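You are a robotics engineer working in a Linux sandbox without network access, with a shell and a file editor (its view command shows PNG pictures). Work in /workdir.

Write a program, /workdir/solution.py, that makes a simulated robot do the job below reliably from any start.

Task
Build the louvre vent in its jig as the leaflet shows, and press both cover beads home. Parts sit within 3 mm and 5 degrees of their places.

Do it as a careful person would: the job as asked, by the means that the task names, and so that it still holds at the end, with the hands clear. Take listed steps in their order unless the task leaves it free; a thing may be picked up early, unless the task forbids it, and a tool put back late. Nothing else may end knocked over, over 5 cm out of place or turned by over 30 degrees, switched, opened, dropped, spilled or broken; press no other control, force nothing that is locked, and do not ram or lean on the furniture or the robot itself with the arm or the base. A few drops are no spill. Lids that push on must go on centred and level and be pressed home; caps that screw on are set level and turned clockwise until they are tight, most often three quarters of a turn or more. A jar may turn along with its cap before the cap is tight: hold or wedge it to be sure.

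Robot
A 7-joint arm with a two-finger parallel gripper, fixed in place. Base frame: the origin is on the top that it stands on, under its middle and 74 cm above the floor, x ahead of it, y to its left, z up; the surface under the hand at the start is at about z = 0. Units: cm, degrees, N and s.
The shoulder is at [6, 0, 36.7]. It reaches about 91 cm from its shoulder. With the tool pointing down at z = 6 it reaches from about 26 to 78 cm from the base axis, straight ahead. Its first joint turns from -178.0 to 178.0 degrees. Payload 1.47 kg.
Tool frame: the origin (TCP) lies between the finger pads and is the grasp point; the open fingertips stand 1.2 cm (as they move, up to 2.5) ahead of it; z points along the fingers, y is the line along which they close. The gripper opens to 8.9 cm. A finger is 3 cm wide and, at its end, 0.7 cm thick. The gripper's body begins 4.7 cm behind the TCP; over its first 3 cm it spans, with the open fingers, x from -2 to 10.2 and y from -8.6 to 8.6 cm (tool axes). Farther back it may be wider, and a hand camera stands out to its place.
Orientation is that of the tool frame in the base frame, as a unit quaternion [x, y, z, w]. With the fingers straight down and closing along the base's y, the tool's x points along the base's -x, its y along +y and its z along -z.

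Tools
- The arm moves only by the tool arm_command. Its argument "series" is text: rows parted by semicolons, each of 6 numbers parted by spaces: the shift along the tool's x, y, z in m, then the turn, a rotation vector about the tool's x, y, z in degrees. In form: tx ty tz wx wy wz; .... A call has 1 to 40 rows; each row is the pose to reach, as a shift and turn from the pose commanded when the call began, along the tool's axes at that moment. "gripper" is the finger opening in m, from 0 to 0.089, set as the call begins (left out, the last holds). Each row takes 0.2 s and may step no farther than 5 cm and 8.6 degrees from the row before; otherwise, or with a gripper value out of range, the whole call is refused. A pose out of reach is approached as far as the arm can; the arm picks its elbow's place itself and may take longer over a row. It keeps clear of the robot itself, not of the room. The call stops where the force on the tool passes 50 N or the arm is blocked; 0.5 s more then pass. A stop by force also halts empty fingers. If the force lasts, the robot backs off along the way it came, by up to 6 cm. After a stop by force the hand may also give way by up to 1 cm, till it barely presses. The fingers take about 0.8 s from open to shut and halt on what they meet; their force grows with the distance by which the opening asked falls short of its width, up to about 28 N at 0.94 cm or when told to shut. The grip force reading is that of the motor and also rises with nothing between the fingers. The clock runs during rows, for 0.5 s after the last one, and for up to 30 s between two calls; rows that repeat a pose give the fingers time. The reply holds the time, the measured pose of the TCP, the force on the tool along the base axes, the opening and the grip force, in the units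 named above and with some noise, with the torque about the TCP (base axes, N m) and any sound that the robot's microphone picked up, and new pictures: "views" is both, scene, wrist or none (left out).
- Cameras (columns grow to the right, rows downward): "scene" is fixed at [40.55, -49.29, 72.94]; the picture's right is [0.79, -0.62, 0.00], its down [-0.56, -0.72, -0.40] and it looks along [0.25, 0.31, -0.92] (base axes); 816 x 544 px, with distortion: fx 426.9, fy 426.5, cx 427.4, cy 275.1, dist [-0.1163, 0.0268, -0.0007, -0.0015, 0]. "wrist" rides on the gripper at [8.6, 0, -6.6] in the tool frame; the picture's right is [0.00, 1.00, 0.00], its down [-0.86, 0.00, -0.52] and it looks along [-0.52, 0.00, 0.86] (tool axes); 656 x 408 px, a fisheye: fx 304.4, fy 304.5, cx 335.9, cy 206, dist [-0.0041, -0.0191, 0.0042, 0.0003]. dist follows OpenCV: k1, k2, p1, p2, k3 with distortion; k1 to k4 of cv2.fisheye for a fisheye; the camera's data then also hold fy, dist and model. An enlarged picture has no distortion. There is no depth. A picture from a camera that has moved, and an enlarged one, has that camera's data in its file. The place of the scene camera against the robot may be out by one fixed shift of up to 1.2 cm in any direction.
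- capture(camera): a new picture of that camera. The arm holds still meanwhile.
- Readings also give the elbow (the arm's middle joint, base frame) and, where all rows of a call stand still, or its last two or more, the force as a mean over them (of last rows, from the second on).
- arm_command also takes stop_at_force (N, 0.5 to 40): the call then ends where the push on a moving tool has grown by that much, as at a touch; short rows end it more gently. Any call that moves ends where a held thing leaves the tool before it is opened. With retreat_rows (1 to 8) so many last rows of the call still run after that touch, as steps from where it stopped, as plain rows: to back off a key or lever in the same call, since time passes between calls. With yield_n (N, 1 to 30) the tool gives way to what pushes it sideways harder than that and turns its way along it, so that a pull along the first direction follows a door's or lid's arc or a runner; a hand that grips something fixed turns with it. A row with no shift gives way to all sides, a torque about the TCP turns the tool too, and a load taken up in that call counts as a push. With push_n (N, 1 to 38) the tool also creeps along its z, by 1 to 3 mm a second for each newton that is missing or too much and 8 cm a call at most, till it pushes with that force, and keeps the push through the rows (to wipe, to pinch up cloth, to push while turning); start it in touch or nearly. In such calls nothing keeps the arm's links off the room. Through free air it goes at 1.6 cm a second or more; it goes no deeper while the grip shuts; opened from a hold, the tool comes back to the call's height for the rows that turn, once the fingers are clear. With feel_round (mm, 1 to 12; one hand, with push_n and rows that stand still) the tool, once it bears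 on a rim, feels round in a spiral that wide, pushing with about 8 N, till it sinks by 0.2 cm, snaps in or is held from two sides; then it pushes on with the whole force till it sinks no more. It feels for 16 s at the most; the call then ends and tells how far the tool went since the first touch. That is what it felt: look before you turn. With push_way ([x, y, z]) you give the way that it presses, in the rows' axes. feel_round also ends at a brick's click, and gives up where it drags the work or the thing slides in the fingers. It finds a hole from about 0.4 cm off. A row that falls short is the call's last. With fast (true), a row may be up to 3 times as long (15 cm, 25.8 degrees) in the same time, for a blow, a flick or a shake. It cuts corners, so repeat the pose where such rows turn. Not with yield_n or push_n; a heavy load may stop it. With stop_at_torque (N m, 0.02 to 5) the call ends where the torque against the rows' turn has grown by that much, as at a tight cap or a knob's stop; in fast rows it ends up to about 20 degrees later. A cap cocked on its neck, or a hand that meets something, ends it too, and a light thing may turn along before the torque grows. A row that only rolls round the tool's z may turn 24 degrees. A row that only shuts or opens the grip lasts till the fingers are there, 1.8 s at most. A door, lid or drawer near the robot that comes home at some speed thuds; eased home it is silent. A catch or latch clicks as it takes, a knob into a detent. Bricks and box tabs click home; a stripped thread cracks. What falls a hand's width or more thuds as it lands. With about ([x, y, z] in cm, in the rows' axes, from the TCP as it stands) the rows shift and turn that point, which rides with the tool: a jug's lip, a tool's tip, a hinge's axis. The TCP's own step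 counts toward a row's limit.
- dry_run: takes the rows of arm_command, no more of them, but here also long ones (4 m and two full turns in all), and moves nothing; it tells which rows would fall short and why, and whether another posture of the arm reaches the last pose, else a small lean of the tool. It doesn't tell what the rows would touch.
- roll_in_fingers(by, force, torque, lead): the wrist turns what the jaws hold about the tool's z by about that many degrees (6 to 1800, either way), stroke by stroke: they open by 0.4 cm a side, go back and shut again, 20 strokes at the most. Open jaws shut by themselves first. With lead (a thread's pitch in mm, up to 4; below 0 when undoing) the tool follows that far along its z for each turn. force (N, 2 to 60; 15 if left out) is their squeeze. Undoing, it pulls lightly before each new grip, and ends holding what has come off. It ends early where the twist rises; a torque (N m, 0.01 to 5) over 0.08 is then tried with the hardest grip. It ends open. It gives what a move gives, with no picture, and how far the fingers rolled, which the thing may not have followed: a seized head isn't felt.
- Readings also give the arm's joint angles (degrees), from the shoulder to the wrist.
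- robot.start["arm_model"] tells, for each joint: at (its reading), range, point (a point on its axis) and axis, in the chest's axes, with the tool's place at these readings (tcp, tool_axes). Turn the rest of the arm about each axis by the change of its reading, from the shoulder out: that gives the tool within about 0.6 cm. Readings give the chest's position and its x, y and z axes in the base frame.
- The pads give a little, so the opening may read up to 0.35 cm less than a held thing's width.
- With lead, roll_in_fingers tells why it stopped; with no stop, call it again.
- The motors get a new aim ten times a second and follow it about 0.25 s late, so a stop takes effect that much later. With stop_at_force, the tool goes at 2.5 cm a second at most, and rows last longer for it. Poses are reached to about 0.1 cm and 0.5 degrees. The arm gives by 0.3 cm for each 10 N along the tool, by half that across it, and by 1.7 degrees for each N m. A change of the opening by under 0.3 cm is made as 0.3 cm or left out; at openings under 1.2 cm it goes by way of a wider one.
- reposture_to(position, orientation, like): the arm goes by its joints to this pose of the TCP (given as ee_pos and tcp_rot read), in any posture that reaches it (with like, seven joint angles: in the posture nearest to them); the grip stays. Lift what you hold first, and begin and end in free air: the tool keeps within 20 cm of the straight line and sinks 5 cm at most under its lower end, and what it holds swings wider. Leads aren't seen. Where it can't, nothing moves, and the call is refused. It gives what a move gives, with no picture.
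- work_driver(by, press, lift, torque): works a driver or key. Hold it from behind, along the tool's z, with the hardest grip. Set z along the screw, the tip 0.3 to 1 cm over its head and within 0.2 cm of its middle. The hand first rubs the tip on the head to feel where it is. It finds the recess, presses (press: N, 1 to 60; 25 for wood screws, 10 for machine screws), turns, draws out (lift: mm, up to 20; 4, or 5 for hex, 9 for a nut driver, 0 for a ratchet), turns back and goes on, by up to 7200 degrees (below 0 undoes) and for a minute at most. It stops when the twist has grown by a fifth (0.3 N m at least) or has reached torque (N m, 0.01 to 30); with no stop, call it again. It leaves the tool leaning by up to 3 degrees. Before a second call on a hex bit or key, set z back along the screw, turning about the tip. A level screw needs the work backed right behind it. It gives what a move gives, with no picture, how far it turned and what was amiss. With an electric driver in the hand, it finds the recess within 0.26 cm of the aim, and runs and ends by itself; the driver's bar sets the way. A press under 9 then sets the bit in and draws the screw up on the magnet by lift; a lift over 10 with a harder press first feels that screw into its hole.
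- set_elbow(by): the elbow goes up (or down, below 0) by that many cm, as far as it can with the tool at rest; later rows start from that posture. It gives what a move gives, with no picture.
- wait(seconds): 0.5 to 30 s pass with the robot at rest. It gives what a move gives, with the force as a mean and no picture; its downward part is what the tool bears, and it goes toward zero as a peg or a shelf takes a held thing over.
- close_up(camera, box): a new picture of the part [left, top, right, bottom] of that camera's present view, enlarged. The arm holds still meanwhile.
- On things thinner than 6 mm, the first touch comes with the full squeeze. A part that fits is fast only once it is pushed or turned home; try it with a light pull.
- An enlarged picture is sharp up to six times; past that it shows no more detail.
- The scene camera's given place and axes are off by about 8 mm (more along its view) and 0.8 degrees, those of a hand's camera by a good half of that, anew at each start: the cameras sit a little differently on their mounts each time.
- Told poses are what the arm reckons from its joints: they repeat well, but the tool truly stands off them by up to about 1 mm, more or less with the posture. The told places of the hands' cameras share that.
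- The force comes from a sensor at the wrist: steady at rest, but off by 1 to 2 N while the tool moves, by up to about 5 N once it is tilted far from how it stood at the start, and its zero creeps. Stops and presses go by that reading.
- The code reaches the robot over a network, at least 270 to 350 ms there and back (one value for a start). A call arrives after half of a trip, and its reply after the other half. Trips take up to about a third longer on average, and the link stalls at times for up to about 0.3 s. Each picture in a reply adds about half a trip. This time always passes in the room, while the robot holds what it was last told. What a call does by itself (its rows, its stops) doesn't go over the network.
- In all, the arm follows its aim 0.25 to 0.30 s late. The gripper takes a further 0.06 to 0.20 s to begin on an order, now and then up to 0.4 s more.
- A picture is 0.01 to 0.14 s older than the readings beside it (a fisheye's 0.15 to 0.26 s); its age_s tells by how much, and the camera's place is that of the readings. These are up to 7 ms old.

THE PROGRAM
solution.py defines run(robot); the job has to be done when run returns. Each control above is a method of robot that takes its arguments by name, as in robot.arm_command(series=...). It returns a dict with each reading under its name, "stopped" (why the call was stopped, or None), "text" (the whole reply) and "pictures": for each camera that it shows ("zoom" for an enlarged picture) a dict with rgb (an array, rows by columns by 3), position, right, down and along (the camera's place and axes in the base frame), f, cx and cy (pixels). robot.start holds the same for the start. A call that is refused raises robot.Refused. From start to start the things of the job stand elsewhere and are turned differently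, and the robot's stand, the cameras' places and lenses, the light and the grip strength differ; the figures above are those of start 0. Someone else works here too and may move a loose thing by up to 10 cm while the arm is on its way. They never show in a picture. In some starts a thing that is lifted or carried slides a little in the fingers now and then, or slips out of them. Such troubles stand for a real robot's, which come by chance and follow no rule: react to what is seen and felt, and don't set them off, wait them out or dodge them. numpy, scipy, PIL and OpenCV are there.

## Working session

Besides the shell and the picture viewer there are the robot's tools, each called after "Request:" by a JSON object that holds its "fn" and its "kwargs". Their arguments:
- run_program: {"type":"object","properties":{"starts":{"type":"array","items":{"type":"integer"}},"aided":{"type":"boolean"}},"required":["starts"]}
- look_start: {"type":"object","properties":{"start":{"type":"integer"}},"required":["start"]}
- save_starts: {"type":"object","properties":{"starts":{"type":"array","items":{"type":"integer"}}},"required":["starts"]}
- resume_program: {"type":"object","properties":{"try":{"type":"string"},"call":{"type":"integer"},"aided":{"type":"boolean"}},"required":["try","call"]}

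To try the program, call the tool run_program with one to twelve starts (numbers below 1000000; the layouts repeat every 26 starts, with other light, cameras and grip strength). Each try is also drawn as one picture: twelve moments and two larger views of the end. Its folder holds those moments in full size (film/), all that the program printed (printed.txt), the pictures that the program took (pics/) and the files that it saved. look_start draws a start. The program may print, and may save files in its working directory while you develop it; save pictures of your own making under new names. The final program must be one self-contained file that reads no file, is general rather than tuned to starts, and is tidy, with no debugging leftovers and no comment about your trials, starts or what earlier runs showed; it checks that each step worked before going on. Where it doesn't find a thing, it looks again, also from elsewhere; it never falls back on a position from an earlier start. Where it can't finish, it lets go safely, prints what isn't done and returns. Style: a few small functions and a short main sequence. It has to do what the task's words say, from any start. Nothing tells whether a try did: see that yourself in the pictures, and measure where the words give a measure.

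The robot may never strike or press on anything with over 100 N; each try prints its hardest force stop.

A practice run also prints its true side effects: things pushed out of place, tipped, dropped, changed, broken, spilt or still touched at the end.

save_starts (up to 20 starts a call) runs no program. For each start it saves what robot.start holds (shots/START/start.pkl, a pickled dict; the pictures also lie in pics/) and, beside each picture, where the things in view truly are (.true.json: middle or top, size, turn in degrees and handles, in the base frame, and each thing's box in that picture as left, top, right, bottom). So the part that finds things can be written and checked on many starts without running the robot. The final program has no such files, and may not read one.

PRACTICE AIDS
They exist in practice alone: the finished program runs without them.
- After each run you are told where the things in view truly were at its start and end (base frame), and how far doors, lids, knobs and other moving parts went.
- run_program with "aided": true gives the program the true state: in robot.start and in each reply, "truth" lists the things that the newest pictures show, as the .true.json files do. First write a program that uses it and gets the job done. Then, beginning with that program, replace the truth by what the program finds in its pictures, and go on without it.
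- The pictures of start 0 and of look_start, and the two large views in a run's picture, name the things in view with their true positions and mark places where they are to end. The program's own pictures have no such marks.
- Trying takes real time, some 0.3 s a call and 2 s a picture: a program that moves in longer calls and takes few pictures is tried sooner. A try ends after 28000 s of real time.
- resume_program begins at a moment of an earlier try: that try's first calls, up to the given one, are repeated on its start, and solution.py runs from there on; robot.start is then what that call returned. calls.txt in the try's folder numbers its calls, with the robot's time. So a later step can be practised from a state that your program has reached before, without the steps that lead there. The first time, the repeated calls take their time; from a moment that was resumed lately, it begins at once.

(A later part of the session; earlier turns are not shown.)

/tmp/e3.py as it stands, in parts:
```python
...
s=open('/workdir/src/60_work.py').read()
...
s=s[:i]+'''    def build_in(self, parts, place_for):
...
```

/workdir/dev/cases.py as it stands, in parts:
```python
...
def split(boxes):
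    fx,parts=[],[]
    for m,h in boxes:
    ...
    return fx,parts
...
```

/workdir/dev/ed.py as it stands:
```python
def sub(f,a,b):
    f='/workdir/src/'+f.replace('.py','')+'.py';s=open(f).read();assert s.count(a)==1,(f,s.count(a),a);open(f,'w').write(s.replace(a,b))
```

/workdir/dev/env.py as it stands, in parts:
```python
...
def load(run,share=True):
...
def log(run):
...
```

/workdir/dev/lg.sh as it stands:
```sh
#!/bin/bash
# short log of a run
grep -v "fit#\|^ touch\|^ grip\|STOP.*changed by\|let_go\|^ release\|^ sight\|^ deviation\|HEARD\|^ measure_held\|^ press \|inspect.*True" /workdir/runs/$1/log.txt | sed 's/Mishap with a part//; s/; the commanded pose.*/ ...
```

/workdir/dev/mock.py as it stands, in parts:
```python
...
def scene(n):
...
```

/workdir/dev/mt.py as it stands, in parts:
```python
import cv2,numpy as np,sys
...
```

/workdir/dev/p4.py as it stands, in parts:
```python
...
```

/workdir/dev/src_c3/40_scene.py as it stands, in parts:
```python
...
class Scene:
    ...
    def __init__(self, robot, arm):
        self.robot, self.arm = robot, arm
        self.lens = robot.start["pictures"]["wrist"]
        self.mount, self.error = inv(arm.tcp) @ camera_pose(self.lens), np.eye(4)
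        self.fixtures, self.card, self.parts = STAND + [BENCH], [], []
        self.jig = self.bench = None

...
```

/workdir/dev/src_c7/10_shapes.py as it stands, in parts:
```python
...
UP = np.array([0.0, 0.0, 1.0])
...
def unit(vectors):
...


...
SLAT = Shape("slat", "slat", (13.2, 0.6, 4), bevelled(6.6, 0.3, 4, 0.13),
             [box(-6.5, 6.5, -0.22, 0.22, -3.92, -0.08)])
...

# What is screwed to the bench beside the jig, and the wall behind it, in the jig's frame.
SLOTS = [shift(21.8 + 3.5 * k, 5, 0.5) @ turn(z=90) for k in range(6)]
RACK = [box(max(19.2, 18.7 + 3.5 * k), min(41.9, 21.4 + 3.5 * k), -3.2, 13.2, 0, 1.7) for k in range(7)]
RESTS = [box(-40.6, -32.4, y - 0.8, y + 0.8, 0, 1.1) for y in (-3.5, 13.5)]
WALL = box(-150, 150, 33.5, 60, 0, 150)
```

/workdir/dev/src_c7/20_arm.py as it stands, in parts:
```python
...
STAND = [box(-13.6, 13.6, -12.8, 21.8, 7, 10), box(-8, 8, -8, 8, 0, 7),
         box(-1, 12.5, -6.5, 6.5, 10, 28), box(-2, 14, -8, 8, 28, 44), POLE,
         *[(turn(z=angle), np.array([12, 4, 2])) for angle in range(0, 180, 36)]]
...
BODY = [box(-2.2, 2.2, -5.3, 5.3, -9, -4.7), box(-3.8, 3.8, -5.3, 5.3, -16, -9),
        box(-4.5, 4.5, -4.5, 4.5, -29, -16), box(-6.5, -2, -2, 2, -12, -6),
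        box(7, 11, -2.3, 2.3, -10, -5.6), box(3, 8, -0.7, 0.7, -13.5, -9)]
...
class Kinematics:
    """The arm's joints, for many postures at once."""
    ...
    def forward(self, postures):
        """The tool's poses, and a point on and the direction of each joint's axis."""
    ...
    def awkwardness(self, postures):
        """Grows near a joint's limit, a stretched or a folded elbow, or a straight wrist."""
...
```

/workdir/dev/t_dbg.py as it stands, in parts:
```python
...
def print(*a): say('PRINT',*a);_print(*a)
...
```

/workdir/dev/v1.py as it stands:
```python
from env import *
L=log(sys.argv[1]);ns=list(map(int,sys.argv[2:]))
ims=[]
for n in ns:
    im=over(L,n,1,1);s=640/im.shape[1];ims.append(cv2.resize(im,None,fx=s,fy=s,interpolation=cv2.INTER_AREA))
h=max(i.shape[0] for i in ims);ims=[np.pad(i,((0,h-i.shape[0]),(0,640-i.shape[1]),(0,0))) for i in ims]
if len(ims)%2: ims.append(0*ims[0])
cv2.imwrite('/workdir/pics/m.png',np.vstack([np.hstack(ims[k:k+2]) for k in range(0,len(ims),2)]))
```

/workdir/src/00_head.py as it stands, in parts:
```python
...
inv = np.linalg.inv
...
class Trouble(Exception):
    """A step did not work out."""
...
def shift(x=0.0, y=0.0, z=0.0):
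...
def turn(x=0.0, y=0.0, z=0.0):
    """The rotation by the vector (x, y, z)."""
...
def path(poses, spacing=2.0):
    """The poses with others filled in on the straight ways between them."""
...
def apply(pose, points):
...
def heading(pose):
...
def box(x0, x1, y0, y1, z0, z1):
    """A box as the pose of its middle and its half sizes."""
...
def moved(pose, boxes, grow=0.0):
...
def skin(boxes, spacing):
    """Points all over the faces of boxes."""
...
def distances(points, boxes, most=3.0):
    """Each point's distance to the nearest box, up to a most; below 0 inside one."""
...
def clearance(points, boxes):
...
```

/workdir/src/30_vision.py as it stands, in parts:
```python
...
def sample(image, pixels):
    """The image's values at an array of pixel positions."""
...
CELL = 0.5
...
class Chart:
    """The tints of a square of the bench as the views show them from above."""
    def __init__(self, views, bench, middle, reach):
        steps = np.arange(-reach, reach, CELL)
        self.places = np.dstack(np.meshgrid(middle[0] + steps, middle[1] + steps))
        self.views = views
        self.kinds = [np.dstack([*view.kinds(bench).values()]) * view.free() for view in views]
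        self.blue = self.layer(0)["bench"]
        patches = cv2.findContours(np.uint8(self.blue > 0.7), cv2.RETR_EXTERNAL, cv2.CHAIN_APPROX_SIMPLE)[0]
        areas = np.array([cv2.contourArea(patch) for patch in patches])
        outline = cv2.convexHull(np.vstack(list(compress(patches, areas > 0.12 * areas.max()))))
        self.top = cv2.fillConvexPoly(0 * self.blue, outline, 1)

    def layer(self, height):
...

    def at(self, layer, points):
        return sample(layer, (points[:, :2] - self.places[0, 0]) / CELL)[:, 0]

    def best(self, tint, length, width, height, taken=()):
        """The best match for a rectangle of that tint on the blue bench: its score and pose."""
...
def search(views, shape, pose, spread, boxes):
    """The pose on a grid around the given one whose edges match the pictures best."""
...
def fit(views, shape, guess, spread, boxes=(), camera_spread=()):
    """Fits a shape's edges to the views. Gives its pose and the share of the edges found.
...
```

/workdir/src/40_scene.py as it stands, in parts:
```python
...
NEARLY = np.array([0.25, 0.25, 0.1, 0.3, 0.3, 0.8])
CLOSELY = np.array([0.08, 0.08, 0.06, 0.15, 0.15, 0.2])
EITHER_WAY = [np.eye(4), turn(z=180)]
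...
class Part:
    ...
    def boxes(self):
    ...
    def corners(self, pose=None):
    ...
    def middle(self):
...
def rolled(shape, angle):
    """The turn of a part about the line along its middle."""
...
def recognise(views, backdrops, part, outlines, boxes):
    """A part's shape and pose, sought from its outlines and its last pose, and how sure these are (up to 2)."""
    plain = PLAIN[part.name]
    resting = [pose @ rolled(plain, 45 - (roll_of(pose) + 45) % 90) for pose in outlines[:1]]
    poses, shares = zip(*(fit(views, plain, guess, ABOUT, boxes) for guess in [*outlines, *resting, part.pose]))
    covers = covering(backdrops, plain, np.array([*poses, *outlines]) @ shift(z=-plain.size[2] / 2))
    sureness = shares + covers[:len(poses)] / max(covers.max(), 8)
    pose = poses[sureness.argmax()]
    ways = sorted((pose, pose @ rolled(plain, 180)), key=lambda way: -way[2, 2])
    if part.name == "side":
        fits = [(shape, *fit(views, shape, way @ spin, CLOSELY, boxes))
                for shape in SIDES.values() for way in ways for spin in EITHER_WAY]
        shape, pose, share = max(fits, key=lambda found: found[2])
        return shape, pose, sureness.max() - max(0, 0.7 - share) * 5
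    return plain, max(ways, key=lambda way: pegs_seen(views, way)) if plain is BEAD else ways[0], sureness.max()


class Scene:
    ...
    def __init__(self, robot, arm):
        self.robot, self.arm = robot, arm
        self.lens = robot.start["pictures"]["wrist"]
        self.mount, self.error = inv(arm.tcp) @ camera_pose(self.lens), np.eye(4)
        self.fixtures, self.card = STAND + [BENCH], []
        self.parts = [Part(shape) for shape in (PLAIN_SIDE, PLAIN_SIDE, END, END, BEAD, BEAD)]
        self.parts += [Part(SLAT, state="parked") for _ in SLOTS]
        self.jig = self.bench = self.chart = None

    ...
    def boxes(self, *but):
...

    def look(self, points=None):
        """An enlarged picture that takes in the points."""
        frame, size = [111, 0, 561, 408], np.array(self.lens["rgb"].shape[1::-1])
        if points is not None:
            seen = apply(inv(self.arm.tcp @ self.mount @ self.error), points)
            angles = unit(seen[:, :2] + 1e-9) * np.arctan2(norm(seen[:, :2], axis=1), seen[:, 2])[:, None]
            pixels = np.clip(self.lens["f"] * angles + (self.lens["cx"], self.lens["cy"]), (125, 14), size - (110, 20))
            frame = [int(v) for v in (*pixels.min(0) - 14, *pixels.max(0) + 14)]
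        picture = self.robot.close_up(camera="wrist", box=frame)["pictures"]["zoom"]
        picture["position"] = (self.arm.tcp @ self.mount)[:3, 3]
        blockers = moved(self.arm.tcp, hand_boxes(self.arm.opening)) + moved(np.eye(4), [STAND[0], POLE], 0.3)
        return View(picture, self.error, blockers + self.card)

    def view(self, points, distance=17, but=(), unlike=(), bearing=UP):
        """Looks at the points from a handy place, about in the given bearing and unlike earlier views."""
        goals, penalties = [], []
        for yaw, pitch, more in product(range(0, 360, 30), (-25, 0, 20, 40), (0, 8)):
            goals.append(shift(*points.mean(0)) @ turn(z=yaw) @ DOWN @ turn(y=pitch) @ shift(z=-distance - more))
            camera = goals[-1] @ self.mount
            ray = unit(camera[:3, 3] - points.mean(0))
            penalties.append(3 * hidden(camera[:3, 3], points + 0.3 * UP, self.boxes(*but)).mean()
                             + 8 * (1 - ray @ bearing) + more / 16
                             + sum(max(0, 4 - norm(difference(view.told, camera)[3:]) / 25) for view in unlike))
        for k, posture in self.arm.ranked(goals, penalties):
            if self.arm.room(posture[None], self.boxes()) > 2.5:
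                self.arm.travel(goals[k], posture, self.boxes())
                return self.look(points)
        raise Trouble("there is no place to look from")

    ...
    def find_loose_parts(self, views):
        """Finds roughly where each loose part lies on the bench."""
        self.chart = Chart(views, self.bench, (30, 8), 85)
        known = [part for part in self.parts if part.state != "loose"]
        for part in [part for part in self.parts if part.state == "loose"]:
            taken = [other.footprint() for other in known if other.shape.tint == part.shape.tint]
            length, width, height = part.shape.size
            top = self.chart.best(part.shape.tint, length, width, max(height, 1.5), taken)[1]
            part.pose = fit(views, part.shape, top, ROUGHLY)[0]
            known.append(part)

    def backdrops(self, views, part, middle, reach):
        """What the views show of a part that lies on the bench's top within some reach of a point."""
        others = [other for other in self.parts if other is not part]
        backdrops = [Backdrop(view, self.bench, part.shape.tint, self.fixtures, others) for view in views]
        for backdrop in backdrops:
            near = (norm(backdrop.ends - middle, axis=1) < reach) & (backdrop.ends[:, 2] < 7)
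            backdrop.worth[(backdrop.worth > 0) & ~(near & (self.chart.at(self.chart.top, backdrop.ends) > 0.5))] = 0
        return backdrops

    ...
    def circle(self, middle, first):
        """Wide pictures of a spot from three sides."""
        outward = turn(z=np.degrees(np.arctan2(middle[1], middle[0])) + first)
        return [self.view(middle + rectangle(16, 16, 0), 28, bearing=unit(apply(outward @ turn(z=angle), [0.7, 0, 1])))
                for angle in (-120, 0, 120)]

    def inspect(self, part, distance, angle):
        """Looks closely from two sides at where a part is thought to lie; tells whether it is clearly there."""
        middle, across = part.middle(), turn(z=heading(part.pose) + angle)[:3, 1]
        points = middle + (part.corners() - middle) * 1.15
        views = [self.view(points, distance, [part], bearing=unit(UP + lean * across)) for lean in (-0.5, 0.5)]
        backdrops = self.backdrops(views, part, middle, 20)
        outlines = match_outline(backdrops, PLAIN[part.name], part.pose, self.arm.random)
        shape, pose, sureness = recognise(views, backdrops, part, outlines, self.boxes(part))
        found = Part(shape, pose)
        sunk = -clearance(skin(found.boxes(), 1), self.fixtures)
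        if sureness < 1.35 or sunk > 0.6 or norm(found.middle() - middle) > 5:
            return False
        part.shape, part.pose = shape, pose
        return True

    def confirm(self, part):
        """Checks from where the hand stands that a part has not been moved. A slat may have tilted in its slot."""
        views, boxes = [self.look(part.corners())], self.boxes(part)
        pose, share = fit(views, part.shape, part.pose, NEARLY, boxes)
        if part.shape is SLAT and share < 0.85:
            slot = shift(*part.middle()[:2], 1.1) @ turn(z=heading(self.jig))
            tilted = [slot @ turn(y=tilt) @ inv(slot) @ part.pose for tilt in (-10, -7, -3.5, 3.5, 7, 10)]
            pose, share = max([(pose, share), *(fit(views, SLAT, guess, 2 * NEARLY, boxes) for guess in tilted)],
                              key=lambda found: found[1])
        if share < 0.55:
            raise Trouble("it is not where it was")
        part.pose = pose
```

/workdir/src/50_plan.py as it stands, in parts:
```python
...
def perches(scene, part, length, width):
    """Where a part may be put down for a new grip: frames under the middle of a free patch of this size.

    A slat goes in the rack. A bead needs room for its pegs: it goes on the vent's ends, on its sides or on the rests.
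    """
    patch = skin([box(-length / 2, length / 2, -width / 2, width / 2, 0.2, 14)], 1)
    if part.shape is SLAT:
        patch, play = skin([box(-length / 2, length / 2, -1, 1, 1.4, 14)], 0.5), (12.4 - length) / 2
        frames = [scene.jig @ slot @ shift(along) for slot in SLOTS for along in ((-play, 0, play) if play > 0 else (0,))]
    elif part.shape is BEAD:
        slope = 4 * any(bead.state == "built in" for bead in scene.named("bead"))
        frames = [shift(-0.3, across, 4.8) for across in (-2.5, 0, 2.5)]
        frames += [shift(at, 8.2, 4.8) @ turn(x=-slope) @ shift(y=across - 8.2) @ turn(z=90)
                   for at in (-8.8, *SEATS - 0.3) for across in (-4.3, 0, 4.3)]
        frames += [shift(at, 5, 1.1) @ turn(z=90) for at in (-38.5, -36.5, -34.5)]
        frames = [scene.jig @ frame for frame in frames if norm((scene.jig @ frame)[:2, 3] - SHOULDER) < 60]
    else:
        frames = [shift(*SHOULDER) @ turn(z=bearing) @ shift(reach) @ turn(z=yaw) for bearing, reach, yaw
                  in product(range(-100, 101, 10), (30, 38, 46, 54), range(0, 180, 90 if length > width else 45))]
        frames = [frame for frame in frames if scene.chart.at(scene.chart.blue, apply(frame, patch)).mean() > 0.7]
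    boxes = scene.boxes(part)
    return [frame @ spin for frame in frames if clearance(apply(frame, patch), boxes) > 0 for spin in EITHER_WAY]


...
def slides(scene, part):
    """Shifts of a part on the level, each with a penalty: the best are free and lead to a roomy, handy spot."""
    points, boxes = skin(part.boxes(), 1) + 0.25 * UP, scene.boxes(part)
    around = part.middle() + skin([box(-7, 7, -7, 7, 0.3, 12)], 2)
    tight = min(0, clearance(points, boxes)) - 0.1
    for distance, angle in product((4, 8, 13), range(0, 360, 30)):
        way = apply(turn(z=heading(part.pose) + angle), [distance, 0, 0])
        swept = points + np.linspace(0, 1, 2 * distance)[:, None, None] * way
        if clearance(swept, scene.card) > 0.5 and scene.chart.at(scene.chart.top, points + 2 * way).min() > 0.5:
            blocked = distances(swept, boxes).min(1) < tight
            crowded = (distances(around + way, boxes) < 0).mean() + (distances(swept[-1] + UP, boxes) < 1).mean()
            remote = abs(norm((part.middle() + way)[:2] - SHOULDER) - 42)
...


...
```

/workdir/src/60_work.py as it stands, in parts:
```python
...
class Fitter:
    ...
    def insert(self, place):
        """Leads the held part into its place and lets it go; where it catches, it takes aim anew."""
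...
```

View /workdir/pics/m.png

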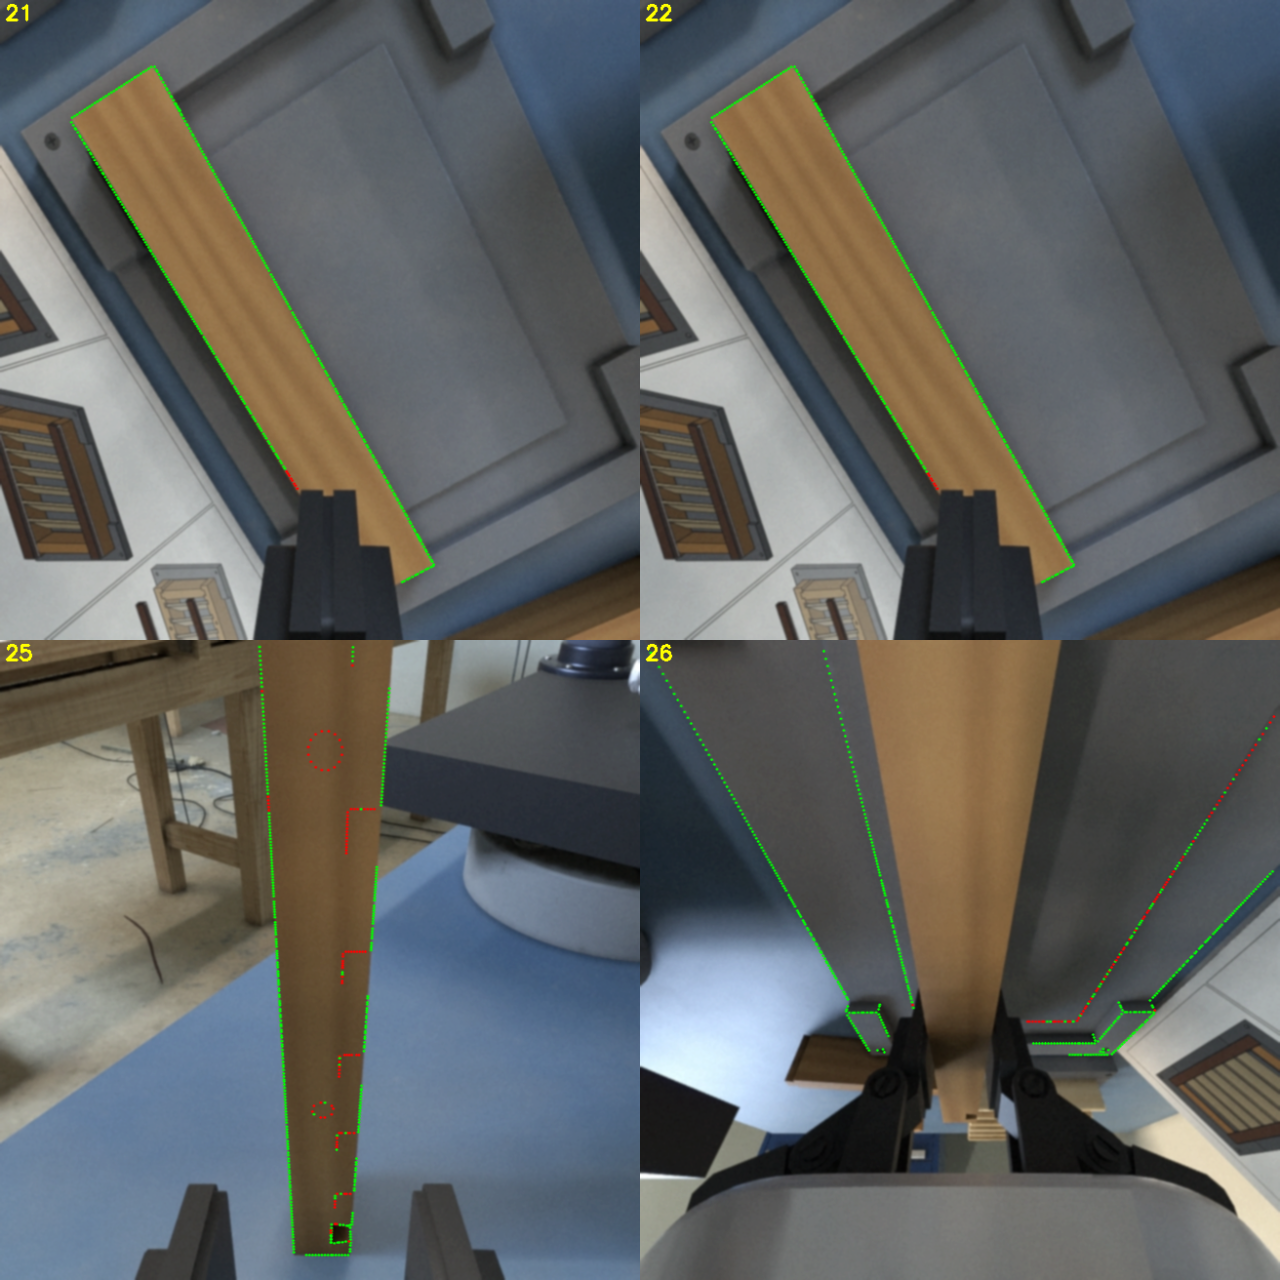

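```bash
cd /workdir && dev/lg.sh 023_start52 | awk '/== slat/{n++} n>=4' | grep -v "recognised\|REFUSED" | head -70; echo; dev/lg.sh 023_start12 | awk '/== bead/{n++} n>=1' | grep -v "recognised\|REFUSED" | head -22
```

```text
== slat call 508 t=1007.0
 pick c517 grasp [ 1. -0. -0.9 0. -0. -0. ] to [-0.24 0. 4.58] roll 40
DROPPED slat 0.21 [26.08 4.42 13.74]
PRINT (slat): dropped on purpose.
 locate c528 slat [ 37.82 -34.58 1.97] jig [27. 2.9 2. ] yaw -142.9 roll 90 pitch -0.3
 pick c535 grasp [ 4.5 2.12 2. 90. -0. -0. ] to [28.8 2.8 7.1] roll 0
 put_down c547 
 locate c556 slat [ 35.69 -37.36 6.94] jig [29.8 0.7 6.9] yaw -179.6 roll -90 pitch -56.2
 pick c564 grasp [ 1. -0. -0.9 0. -0. -0. ] to [-0.24 0. 4.58] roll 40
== slat call 582 t=1162.6
 pick c592 grasp [ 1. -0. -0.9 0. 0. 0. ] to [-3.34 -0. 4.58] roll 40
DROPPED slat 0.62 [11.38 2.72 11.73]
PRINT (slat): dropped on purpose.
 locate c604 slat [ 37.08 -18.15 5.66] jig [10.6 2.1 5.7] yaw -101.3 roll -40 pitch -13.6
PRINT (slat): it is not where it was.
 locate c617 slat [ 37.09 -18.19 5.56] jig [10.6 2.1 5.6] yaw -101.4 roll -40 pitch -13.6
 drag c623 
 locate c632 slat [ 36.87 -17.71 5.03] jig [10.2 1.9 5. ] yaw -107.8 roll -42 pitch -20.0
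 drag c639 
 inspect c648 False v100
 circle c659 
 inspect c666 False v105
 circle c676 
 inspect c682 False v110
 inspect c718 False v121
PRINT (slat): it is not to be found.
 pick c727 grasp [ 1. -0. -0.9 0. 0. 0. ] to [21.8 5. 4.5] roll 0
 put_down c737 
 locate c745 slat [ 39.92 -29.24 2.46] jig [21.7 5. 2.5] yaw 90.1 roll 2 pitch -0.0
 pick c752 grasp [ 1. -0. -0.9 0. -0. -0. ] to [21.8 5. 4.5] roll 0
 put_down c762 
 locate c770 slat [ 39.9 -29.28 2.45] jig [21.7 4.9 2.5] yaw 90.0 roll 1 pitch -0.1
 pick c777 grasp [ 1. -0. -0.9 0. -0. -0. ] to [25.3 5. 4.5] roll 0
 put_down c787 
 locate c795 slat [ 40. -32.79 2.57] jig [25.2 5.1 2.6] yaw 90.1 roll 1 pitch -0.0
 pick c803 grasp [ 1. -0. -0.9 0. 0. 0. ] to [21.8 5. 4.5] roll 0
 put_down c813 
 locate c821 slat [ 39.97 -29.21 2.47] jig [21.7 5. 2.5] yaw 90.0 roll 3 pitch -0.0
 pick c828 grasp [ 1. -0. -0.9 0. 0. 0. ] to [25.3 5. 4.5] roll 0
 put_down c838 
 locate c846 slat [ 39.91 -32.66 2.51] jig [25.1 5. 2.5] yaw 90.1 roll 5 pitch -0.0
 pick c853 grasp [ 0.37 -0. -0.95 0. 15. -0. ] to [21.8 5. 4.5] roll 0
 put_down c867 
 inspect c875 False v145
 circle c886 
 inspect c893 False v150
 circle c904 
 locate c911 slat [ 35.69 -14.91 8.81] jig [7.4 0.7 8.8] yaw -124.8 roll 82 pitch 33.2
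PRINT (slat): it is not where it was.
 locate c924 slat [ 39.92 -29.16 2.58] jig [21.6 5. 2.6] yaw 90.0 roll 2 pitch 0.1
 pick c932 grasp [ 3.63 -0. -0.95 0. -15. 0. ] to [28.8 5. 4.5] roll 0
 put_down c942 
 locate c950 slat [ 40.05 -36.24 2.47] jig [28.7 5.1 2.5] yaw 90.1 roll 2 pitch -0.0
 pick c957 grasp [ 3. -0. -0.9 0. -0. -0. ] to [21.8 5. 4.5] roll 0
 put_down c967 
 locate c975 slat [ 39.96 -29.23 2.53] jig [21.7 5. 2.5] yaw 90.0 roll 3 pitch -0.0
 pick c982 grasp [ 1.63 -0. -0.95 0. -15. 0. ] to [39.3 5. 4.5] roll 0
 put_down c992 
 locate c1000 slat [ 39.99 -46.82 2.61] jig [39.3 5.1 2.6] yaw -89.9 roll 0 pitch 4.7
 pick c1007 grasp [ 1. -0. -0.9 0. 0. 0. ] to [25.3 5. 4.5] roll 0
 put_down c1025 
 locate c1033 slat [ 39.81 -32.68 2.54] jig [25.1 4.9 2.5] yaw -90.2 roll 0 pitch 0.0
 pick c1040 grasp [ 1. -0. -0.9 0. -0. -0. ] to [28.8 5. 4.5] roll 0
 put_down c1054 
 locate c1062 slat [ 40. -36.22 2.63] jig [28.7 5.1 2.6] yaw 90.1 roll 0 pitch 0.2
 pick c1069 grasp [ 1. -0. -0.9 0. -0. -0. ] to [32.3 5. 4.5] roll 0
 put_down c1079 
 inspect c1088 False v182
 circle c1100 
 inspect c1107 False v187

== bead call 1098 t=2361.0
 locate c1105 bead [14.5 41.47 1.34] jig [-46.5 4.6 1.3] yaw 125.4 roll -1 pitch -1.1
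 pick c1112 grasp [ 4.65 -0. -1.36 0. 0. 0. ] to [-0.04 -7.12 6.1 ] roll 0
DROPPED bead 0.35 [-29.39 14.03 28.09]
PRINT (bead): dropped on purpose.
 inspect c1125 False v178
 circle c1135 
 locate c1141 bead [38.23 42.17 1.14] jig [-30.2 21.9 1.1] yaw 109.2 roll 89 pitch 0.0
PRINT (bead): there is no way to take it from where it lies.
 locate c1149 bead [23.82 32.83 1.62] jig [-33.8 5.1 1.6] yaw 93.9 roll 0 pitch 0.0
 pick c1156 grasp [ 4.65 -0. -1.36 0. 0. 0. ] to [-0.04 -7.12 6.1 ] roll 0
 press_home c1185 
== bead call 1186 t=2523.3
 locate c1196 bead [38.18 42.22 1.15] jig [-30.3 21.9 1.2] yaw 109.4 roll 89 pitch 0.2
PRINT (bead): there is no way to take it from where it lies.
 locate c1204 bead [38.25 42.18 1.1 ] jig [-30.2 21.9 1.1] yaw 109.2 roll 89 pitch -0.0
PRINT (bead): there is no way to take it from where it lies.
 locate c1212 bead [38.18 42.18 1.13] jig [-30.3 21.9 1.1] yaw 109.4 roll 89 pitch 0.2
PRINT (bead): there is no way to take it from where it lies.
 locate c1220 bead [38.23 42.14 1.05] jig [-30.2 21.9 1.1] yaw 109.2 roll 89 pitch 0.0
PRINT (bead): there is no way to take it from where it lies.
 locate c1228 bead [38.22 42.19 1.1 ] jig [-30.2 21.9 1.1] yaw 109.2 roll 89 pitch -0.0
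```

```bash
cd /workdir && awk '/locate c617/,/inspect c648/' runs/023_start52/log.txt | grep -v "fit#" | sed 's/   */ /g' | cut -c1-140 | head -30; cd dev; python3 v1.py 023_start52 93 96 98 100; python3 p4.py 023_start12 $(grep -o "recognised#[0-9]*" ../runs/023_start12/log.txt | tail -1 | cut -d# -f2)
```

```text
 locate c617 t1231.3 slat [ 37.09 -18.19 5.56] jig [10.6 2.1 5.6] yaw -101.4 roll -40 pitch -13.6
 grip c618 t1237.3 0.00 -> 0.0
 STOP 621 arm_command stopped in row 26: the force on the tool changed by as much as was asked; the commanded pose now lies on the row's lin
 touch c621 t1246.2 left 0.61 [-0.18 0. 0.58 0.15 0.06 -0.14] F[ 0.3 -0.1 1.2]
 press c622 t1249.7 z 7.17 F[-0.3 -1.7 1.7]
 drag c623 t1251.7 
 touch c625 t1254.4 left 0.21 [-0.1 -0. 0.18 0.1 -0.06 0.01] F[ 0.2 -0.2 0.2]
 let_go c625 t1254.4 
 recognised#243 slat v[98, 99] 1.93 d=[ 0.75 3.01 1.94 0.05 9.12 -0.26]
 inspect c632 t1262.4 True v98
 locate c632 t1262.4 slat [ 36.87 -17.71 5.03] jig [10.2 1.9 5. ] yaw -107.8 roll -42 pitch -20.0
 grip c633 t1267.9 0.00 -> 0.0
 STOP 637 arm_command stopped in row 24: the force on the tool changed by as much as was asked; the commanded pose now lies on the row's lin
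 touch c637 t1279.2 left 1.06 [ 0.05 0.04 1.06 -0.23 0.11 0.11] F[0.3 0.5 0.9]
 press c638 t1284.0 z 6.45 F[ -1.2 -29.8 3.1]
 drag c639 t1286.0 
 touch c641 t1289.0 left 1.10 [ 0.24 1.06 -0.11 -1.26 0.46 1.03] F[ 0.1 -0.1 0.1]
 let_go c641 t1289.0 
 recognised#249 slat v[100, 101] 1.26 d=[ -1.84 2.72 3.42 -41.63 3.46 -51.11]
 inspect c648 t1298.3 False v100
561 plan_to_perch no 0s
561 plan_to_stand no 0s
561 plan_to_drag no 0s
```

View /workdir/pics/m.png

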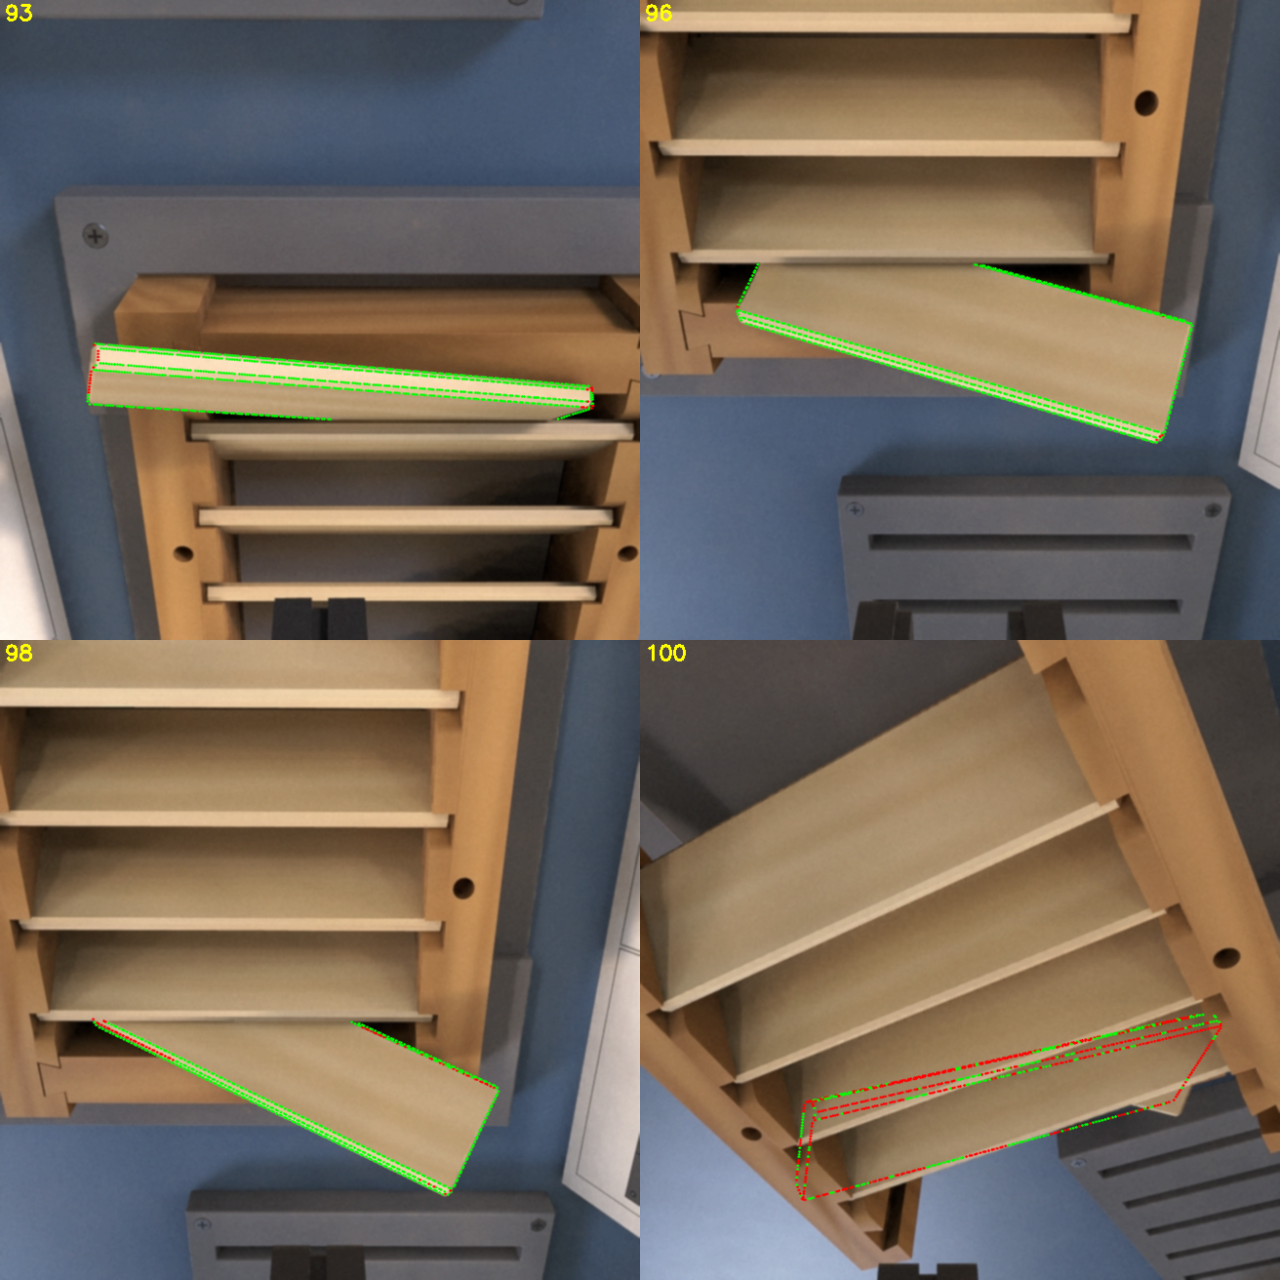

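```bash
cd /workdir && for f in runs/01[89]*/log.txt runs/02*/log.txt; do awk -v F=$f '/^ pick|^ sight|^ put_down|^ locate|^ grip|^ touch|^ measure/{last=$1} /STOP.*held thing left/{k=$3; getline; part=$0; sub(/.*part \(/,"",part); sub(/\).*/,"",part); print part, k, "after", last} /slipped out/{part=$0; sub(/.*part \(/,"",part); sub(/\).*/,"",part); print part,"check after",last}' $f; done | sort | uniq -c | sort -k2,2 -k1,1nr | cut -c1-80; grep -c . /dev/null; ls -d runs/01[89]* runs/02* | wc -l; awk '/locate c604/,/not where/' runs/023_start52/log.txt | sed 's/   */ /g' | cut -c1-110
```

```text
      1    HEARD 120 thud reposture_to after pick
      1    HEARD 213 thud reposture_to after pick
      1    HEARD 328 thud arm_command after grip
      1 PRINT Mishap with a bead: it has slipped out of the fingers. check after
      1 PRINT Mishap with a bead: the arm was stopped on its way (the held thing
      1 PRINT Mishap with a bead: the hand was stopped (stopped in row 6: the he
      1 PRINT Mishap with a end: the hand was stopped (stopped in row 5: the hel
      1 PRINT Mishap with a side: the hand was stopped (stopped in row 5: the he
      1 PRINT Mishap with a slat: the hand was stopped (stopped in row 6: the he
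      1 PRINT Mishap with a slat: the hand was stopped (stopped in row 7: the he
      1 bead arm_command after grip
      1 bead reposture_to after pick
      3 end arm_command after grip
      4 side arm_command after grip
      2 side reposture_to after pick
      1 side arm_command after touch
     10 slat arm_command after grip
      1 slat reposture_to after pick
0
39
 locate c604 t1209.1 slat [ 37.08 -18.15 5.66] jig [10.6 2.1 5.7] yaw -101.3 roll -40 pitch -13.6
 grip c605 t1216.1 1.30 -> 1.28
 fit#225 slat v[95] 0.50 d=[ 0.03 -0.36 0. 0.07 -0.02 -0.09]
 fit#226 slat v[95] 0.36 d=[ 0.59 0.65 -0.07 -0.01 -0.05 -0.07]
 fit#227 slat v[95] 0.40 d=[ 0.54 0.42 -0. -0.2 0.04 -0.24]
 fit#228 slat v[95] 0.50 d=[-0.05 0.41 0.11 0.02 -0.11 -0.19]
 fit#229 slat v[95] 0.49 d=[ 1. -0.69 -0.17 0.02 -0.02 -0.1 ]
 fit#230 slat v[95] 0.48 d=[ 0.72 -0.59 -0.05 -0.29 0.02 0.24]
 fit#231 slat v[95] 0.41 d=[ 0.93 -1.02 -0.2 -0.34 0.26 -0.1 ]
PRINT Mishap with a part (slat): it is not where it was.
```

```bash
cd /workdir && grep -h "SHORT" runs/02*/log.txt | sed 's/ *SHORT [0-9]* row [0-9]* (row [0-9]*://' | sort | uniq -c | sort -nr | cut -c1-170 | head; cat > /tmp/d3.py <<'E'
import sys,re;sys.path.insert(0,'/workdir/dev')
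from env import *
k=Kinematics(pickle.load(open('/workdir/shots/9/start.pkl','rb')))
def show(q,tag):
    T,P,A=k.forward(np.array([q]));T=T[0]
    pts=apply(T,skin(BODY,1))
    print(tag,np.round(q),'tcp',T[:3,3].round(),'hand-stand',[round(float(distances(pts,[b],20).min()),1) for b in STAND[:4]],'wrist',P[0,5].round(),'elbow',P[0,3].round(),'awk %.1f'%k.awkwardness(np.array([q]))[0])
show([-153.4, 29.4, 54.4, 164.8, -137.7, -7.5, -144.5],'SHORT')
for f in sorted(glob.glob('/workdir/runs/02[0-3]*/log.txt')):
    for l in open(f):
        if 'REFUSED' in l:
            m=re.search(r"'like': array\(\[([^\]]*)\]",l)
            if m: q=np.array(m.group(1).split(','),float);print(f[18:26].strip('/'),l.split('reposture_to')[1][:24],q.round(),'awk %.1f'%k.awkwardness(q[None])[0])
E
python3 /tmp/d3.py | sed 's/  */ /g' | head -50
```

```text
      1    SHORT 227  row 1 (row 1: the arm would meet the robot's body; short by 1.9 cm and 0.0 degrees) [-153.3, 29.4, 54.3, 164.7, -137.7, -7.4, -144.5]
      1    SHORT 225  row 1 (row 1: the arm would meet the robot's body; short by 1.9 cm and 0.0 degrees) [-153.3, 29.4, 54.3, 164.7, -137.7, -7.4, -144.5]
      1    SHORT 223  row 1 (row 1: the arm would meet the robot's body; short by 1.9 cm and 0.0 degrees) [-153.3, 29.4, 54.3, 164.7, -137.7, -7.4, -144.5]
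      1    SHORT 221  row 1 (row 1: the arm would meet the robot's body; short by 1.9 cm and 0.0 degrees) [-153.3, 29.4, 54.3, 164.7, -137.7, -7.4, -144.5]
      1    SHORT 219  row 1 (row 1: the arm would meet the robot's body; short by 1.9 cm and 0.0 degrees) [-153.3, 29.4, 54.3, 164.7, -137.7, -7.4, -144.5]
      1    SHORT 217  row 1 (row 1: the arm would meet the robot's body; short by 1.9 cm and 0.0 degrees) [-153.3, 29.4, 54.3, 164.7, -137.7, -7.4, -144.5]
      1    SHORT 215  row 1 (row 1: the arm would meet the robot's body; short by 1.9 cm and 0.0 degrees) [-153.3, 29.4, 54.3, 164.7, -137.7, -7.4, -144.5]
      1    SHORT 213  row 1 (row 1: the arm would meet the robot's body; short by 1.9 cm and 0.0 degrees) [-153.3, 29.4, 54.3, 164.7, -137.7, -7.4, -144.5]
      1    SHORT 211  row 1 (row 1: the arm would meet the robot's body; short by 1.9 cm and 0.0 degrees) [-153.3, 29.4, 54.3, 164.7, -137.7, -7.4, -144.5]
      1    SHORT 209  row 1 (row 1: the arm would meet the robot's body; short by 1.9 cm and 0.0 degrees) [-153.3, 29.4, 54.3, 164.7, -137.7, -7.4, -144.5]
SHORT [-153. 29. 54. 165. -138. -8. -144.] tcp [ 22. -15. 11.] hand-stand [0.3, 6.2, 3.7, 3.2] wrist [ 5. -20. 29.] elbow [ -7. -11. 61.] awk 5.7
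start15 it found no way there; [ 96. -3. -31. 150. 13. -19. -165.] awk 1.5
start15 it found no way there; [-16. 17. 63. 150. 133. -40. 52.] awk 2.2
start15 it found no way there; [-89. 15. 87. 161. 101. -13. 132.] awk 4.5
start29 it found no way there; [ 84. 11. -12. 136. -74. -31. -47.] awk 0.8
start29 it found no way there; [ 70. -20. -26. 150. -123. -27. 11.] awk 1.5
start29 it found no way there; [ 60. 5. -34. 148. -153. -35. 48.] awk 1.8
start29 it found no way there; [105. -13. -28. 148. -93. -21. 25.] awk 1.2
start29 it found no way there; [ 108. 6. -63. 149. -154. -45. -110.] awk 2.3
start30 it found no way there; [ 76. 5. -15. 150. -105. -16. -52.] awk 1.1
start40 it found no way there; [ 9. 20. 59. 147. 140. -36. 165.] awk 3.0
start10 it found no way there; [ 2. -30. -4. 150. 81. -41. 15.] awk 0.7
start10 it found no way there; [-11. -6. 5. 137. 143. -30. 112.] awk 1.3
start24 it found no way there; [-74. 0. 2. 150. 61. 2. 63.] awk 1.4
start24 it found no way there; [ 11. 57. -49. 132. 114. -8. -81.] awk 2.2
start24 it found no way there; [ 43. 89. -69. 123. 169. -8. -66.] awk 4.8
start5/l it found no way there; [ -77. 22. 27. 143. -120. 32. 14.] awk 1.5
start5/l it found no way there; [-27. 18. 5. 150. 26. -11. 43.] awk 0.5
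start5/l it found no way there; [-32. 16. 32. 145. 130. -31. -45.] awk 1.6
start10 it found no way there; [-25. 5. 4. 150. 100. -21. 127.] awk 0.9
start10 it found no way there; [ 74. -1. -3. 137. 10. 4. -89.] awk 0.9
start10 it found no way there; [ 4. 3. 4. 154. 144. -30. 130.] awk 1.7
start10 it found no way there; [-112. -5. 44. 161. -86. -3. -93.] awk 4.4
start12 it found no way there; [ 42. 53. -43. 120. 94. -4. -73.] awk 2.2
start12 it found no way there; [ 75. 80. -66. 115. 161. -10. -83.] awk 2.8
start12 it found no way there; [-30. 36. 3. 103. 48. 94. -70.] awk 0.5
start52 it found no way there; [-72. 30. 3. 112. -39. 8. -8.] awk 0.8
start55 it found no way there; [ 95. 13. -14. 141. -88. -11. -44.] awk 1.2
start55 it found no way there; [ 60. 9. -22. 140. -134. -43. -155.] awk 1.5
start55 it found no way there; [ 95. 7. -22. 150. -99. -11. -13.] awk 1.4
start55 it found no way there; [ 59. 9. -34. 149. -147. -33. 40.] awk 1.8
start55 it found no way there; [ 19. 89. -45. 147. 127. 157. -171.] awk 4.0
start55 it found no way there; [ 86. 16. -32. 149. 127. -19. -136.] awk 1.6
start55 it found no way there; [ 37. 4. -24. 145. 110. 19. -93.] awk 1.3
start56 it found no way there; [ 70. 17. -15. 142. -102. -15. 17.] awk 1.1
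start56 it found no way there; [ 96. 20. -40. 150. -94. -48. -123.] awk 1.5
start61 it found no way there; [ 20. 5. 18. 150. 129. -26. -90.] awk 1.4
start61 it found no way there; [-155. 26. 51. 169. -116. -9. -170.] awk 8.5
```

```bash
cd /workdir/dev && python3 - <<'E'
from ed import sub
# --- bench by geometry
sub('10_shapes','''# What is screwed to the bench beside the jig, and the wall behind it, in the jig's frame.
''','''# What is screwed to the bench beside the jig, the wall behind it and the space over its top, in the jig's frame.
''')
sub('10_shapes','''WALL = box(-150, 150, 33.5, 60, 0, 150)
''','''WALL = box(-150, 150, 33.5, 60, 0, 150)
OVER_BENCH = box(-61.5, 61.5, -44.5, 35.5, -30, 30)
''')
sub('30_vision','''        self.blue = self.layer(0)["bench"]
        patches = cv2.findContours(np.uint8(self.blue > 0.7), cv2.RETR_EXTERNAL, cv2.CHAIN_APPROX_SIMPLE)[0]
        areas = np.array([cv2.contourArea(patch) for patch in patches])
        outline = cv2.convexHull(np.vstack(list(compress(patches, areas > 0.12 * areas.max()))))
        self.top = cv2.fillConvexPoly(0 * self.blue, outline, 1)
''','')
sub('30_vision','''    def at(self, layer, points):
        return sample(layer, (points[:, :2] - self.places[0, 0]) / CELL)[:, 0]

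''','')
sub('40_scene','self.jig = self.bench = self.chart = None','self.jig = self.bench = None')
sub('40_scene','''    def look(self, points=None):''','''    def on_bench(self, points, margin=0.0):
        return distances(points, moved(self.jig, [OVER_BENCH])) < -margin

    def look(self, points=None):''')
sub('40_scene','self.chart = Chart(views, self.bench, (30, 8), 85)','chart = Chart(views, self.bench, (30, 8), 85)')
sub('40_scene','top = self.chart.best(','top = chart.best(')
sub('40_scene','(self.chart.at(self.chart.top, backdrop.ends) > 0.5))] = 0','self.on_bench(backdrop.ends))] = 0')
sub('50_plan','scene.chart.at(scene.chart.blue, apply(frame, patch)).mean() > 0.7]','scene.on_bench(apply(frame, patch), 3).all()]')
sub('50_plan','''        if clearance(swept, scene.card) > 0.5 and scene.chart.at(scene.chart.top, points + 2 * way).min() > 0.5:
''','''        if clearance(swept, scene.card) >= by_card and scene.on_bench(part.middle() + way, 10):
''')
sub('50_plan','''    tight = min(0, clearance(points, boxes)) - 0.1
''','''    tight, by_card = min(0, clearance(points, boxes)) - 0.1, min(0.5, clearance(points, scene.card) - 0.05)
''')
# --- views
sub('40_scene','def view(self, points, distance=17, but=(), unlike=(), bearing=UP):','def view(self, points, distance=17, but=(), unlike=(), bearing=None):')
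sub('40_scene','''                             + 8 * (1 - ray @ bearing) + more / 16
''','''                             + (8 * (1 - ray[2]) if bearing is None else 24 * (1 - ray @ unit(bearing))) + more / 16
''')
sub('40_scene','bearing=unit(apply(outward @ turn(z=angle), [0.7, 0, 1])))','bearing=apply(outward @ turn(z=angle), [0.7, 0, 1]))')
sub('40_scene','''        middle, across = part.middle(), turn(z=heading(part.pose) + angle)[:3, 1]
        points = middle + (part.corners() - middle) * 1.15
        views = [self.view(points, distance, [part], bearing=unit(UP + lean * across)) for lean in (-0.5, 0.5)]
''','''        middle, standing = part.middle(), abs(part.pose[2, 0]) > 0.8
        facing = turn(z=heading(part.pose @ turn(y=-90 * standing)) + angle)
        views = [self.view(middle + (part.corners() - middle) * 1.15, distance, [part],
                           bearing=apply(facing, [0.9 * standing, lean, 1])) for lean in (-0.5, 0.5)]
''')
sub('40_scene','''        shape, pose, share = max(fits, key=lambda found: found[2])
''','''        shape, pose, share = max(fits, key=lambda found: found[2] + 0.03 * (found[0] is part.shape)
                                 + 0.01 * found[1][:3, 2] @ part.pose[:3, 2])
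''')
sub('40_scene','''        views, boxes = [self.look(part.corners())], self.boxes(part)
        pose, share = fit(views, part.shape, part.pose, NEARLY, boxes)
        if part.shape is SLAT and share < 0.85:
            slot = shift(*part.middle()[:2], 1.1) @ turn(z=heading(self.jig))
            tilted = [slot @ turn(y=tilt) @ inv(slot) @ part.pose for tilt in (-10, -7, -3.5, 3.5, 7, 10)]
            pose, share = max([(pose, share), *(fit(views, SLAT, guess, 2 * NEARLY, boxes) for guess in tilted)],
                              key=lambda found: found[1])
        if share < 0.55:
            raise Trouble("it is not where it was")
        part.pose = pose
''','''        views, shape, boxes = [self.look(part.corners())], part.shape, self.boxes(part)
        fits = [fit(views, shape, part.pose, spread, boxes) for spread in (NEARLY, CLOSELY)]
        if shape is SLAT and fits[0][1] < 0.85:
            slot = shift(*part.middle()[:2], 1.1) @ turn(z=heading(self.jig))
            fits += [fit(views, shape, slot @ turn(y=tilt) @ inv(slot) @ part.pose, 2 * NEARLY, boxes)
                     for tilt in (-10.5, -7, -3.5, 3.5, 7, 10.5)]
        pose, share = max(fits, key=lambda found: found[1])
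        if share < 0.55:
            raise Trouble("it is not where it was")
        part.pose = pose
        for spin in EITHER_WAY if part.name == "side" else []:
            if fit(views, shape, pose @ spin @ rolled(shape, 180), CLOSELY, boxes)[1] > share + 0.08:
                raise Trouble("it is the other way up")
''')
E
cat > c6.py <<'E'
# upside-down margin in all confirm views of sides
from cases import *
import os
for d in sorted(glob.glob('/workdir/runs/02[23]_*')):
    L=log(os.path.basename(d)+'/../'+os.path.basename(d));out=[]
    for f in L['fits']:
        if f['shape']=='side' and len(f['views'])==1 and np.allclose(f['spread'],NEARLY):
            o=[fit(f['V'],f['S'],f['pose']@s@rolled(f['S'],180),CLOSELY,f['boxes'])[1] for s in EITHER_WAY]
            out.append(f"v{f['views'][0]}:{f['share']:.2f}/{max(o):.2f}")
    print(os.path.basename(d),*out,flush=True)
E
python3 c6.py
```

```text
022_start10 v16:0.93/0.87 v21:0.97/0.93 v24:0.97/0.93
022_start12 v16:0.97/0.91 v21:0.95/0.91 v24:0.96/0.91 v27:0.98/0.96
022_start24 v16:0.98/0.92 v21:0.94/0.84 v24:0.92/0.87
022_start5 v16:0.95/0.92 v21:0.85/0.80 v26:0.98/0.85 v28:0.93/0.85
023_start10 v16:0.92/0.88 v19:0.95/0.92 v23:0.98/0.98 v25:0.76/0.95 v30:0.96/0.92 v51:0.98/0.88 v56:0.98/0.86 v58:0.98/0.94 v62:0.97/0.93 v75:0.96/0.92 v93:0.96/0.91 v97:0.95/0.93
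023_start12 v16:0.97/0.92 v21:0.95/0.90 v24:0.96/0.89 v27:0.97/0.91
023_start24 v16:0.98/0.92 v21:0.94/0.85 v24:0.86/0.79
023_start52 v16:0.96/0.92 v21:0.94/0.85 v24:0.98/0.98 v26:0.93/0.88
023_start55 v16:0.98/0.90 v21:0.98/0.96 v24:0.96/0.95
023_start56 v16:0.98/0.96 v21:0.98/0.94 v24:0.98/0.96
023_start61 v16:0.98/0.91 v21:0.97/0.93 v24:0.96/0.93
023_start66
023_start69 v16:0.96/0.89 v21:0.97/0.93 v24:0.93/0.88
023_start70 v16:0.98/0.93 v21:0.98/0.89 v24:0.98/0.98 v26:0.91/0.84
```

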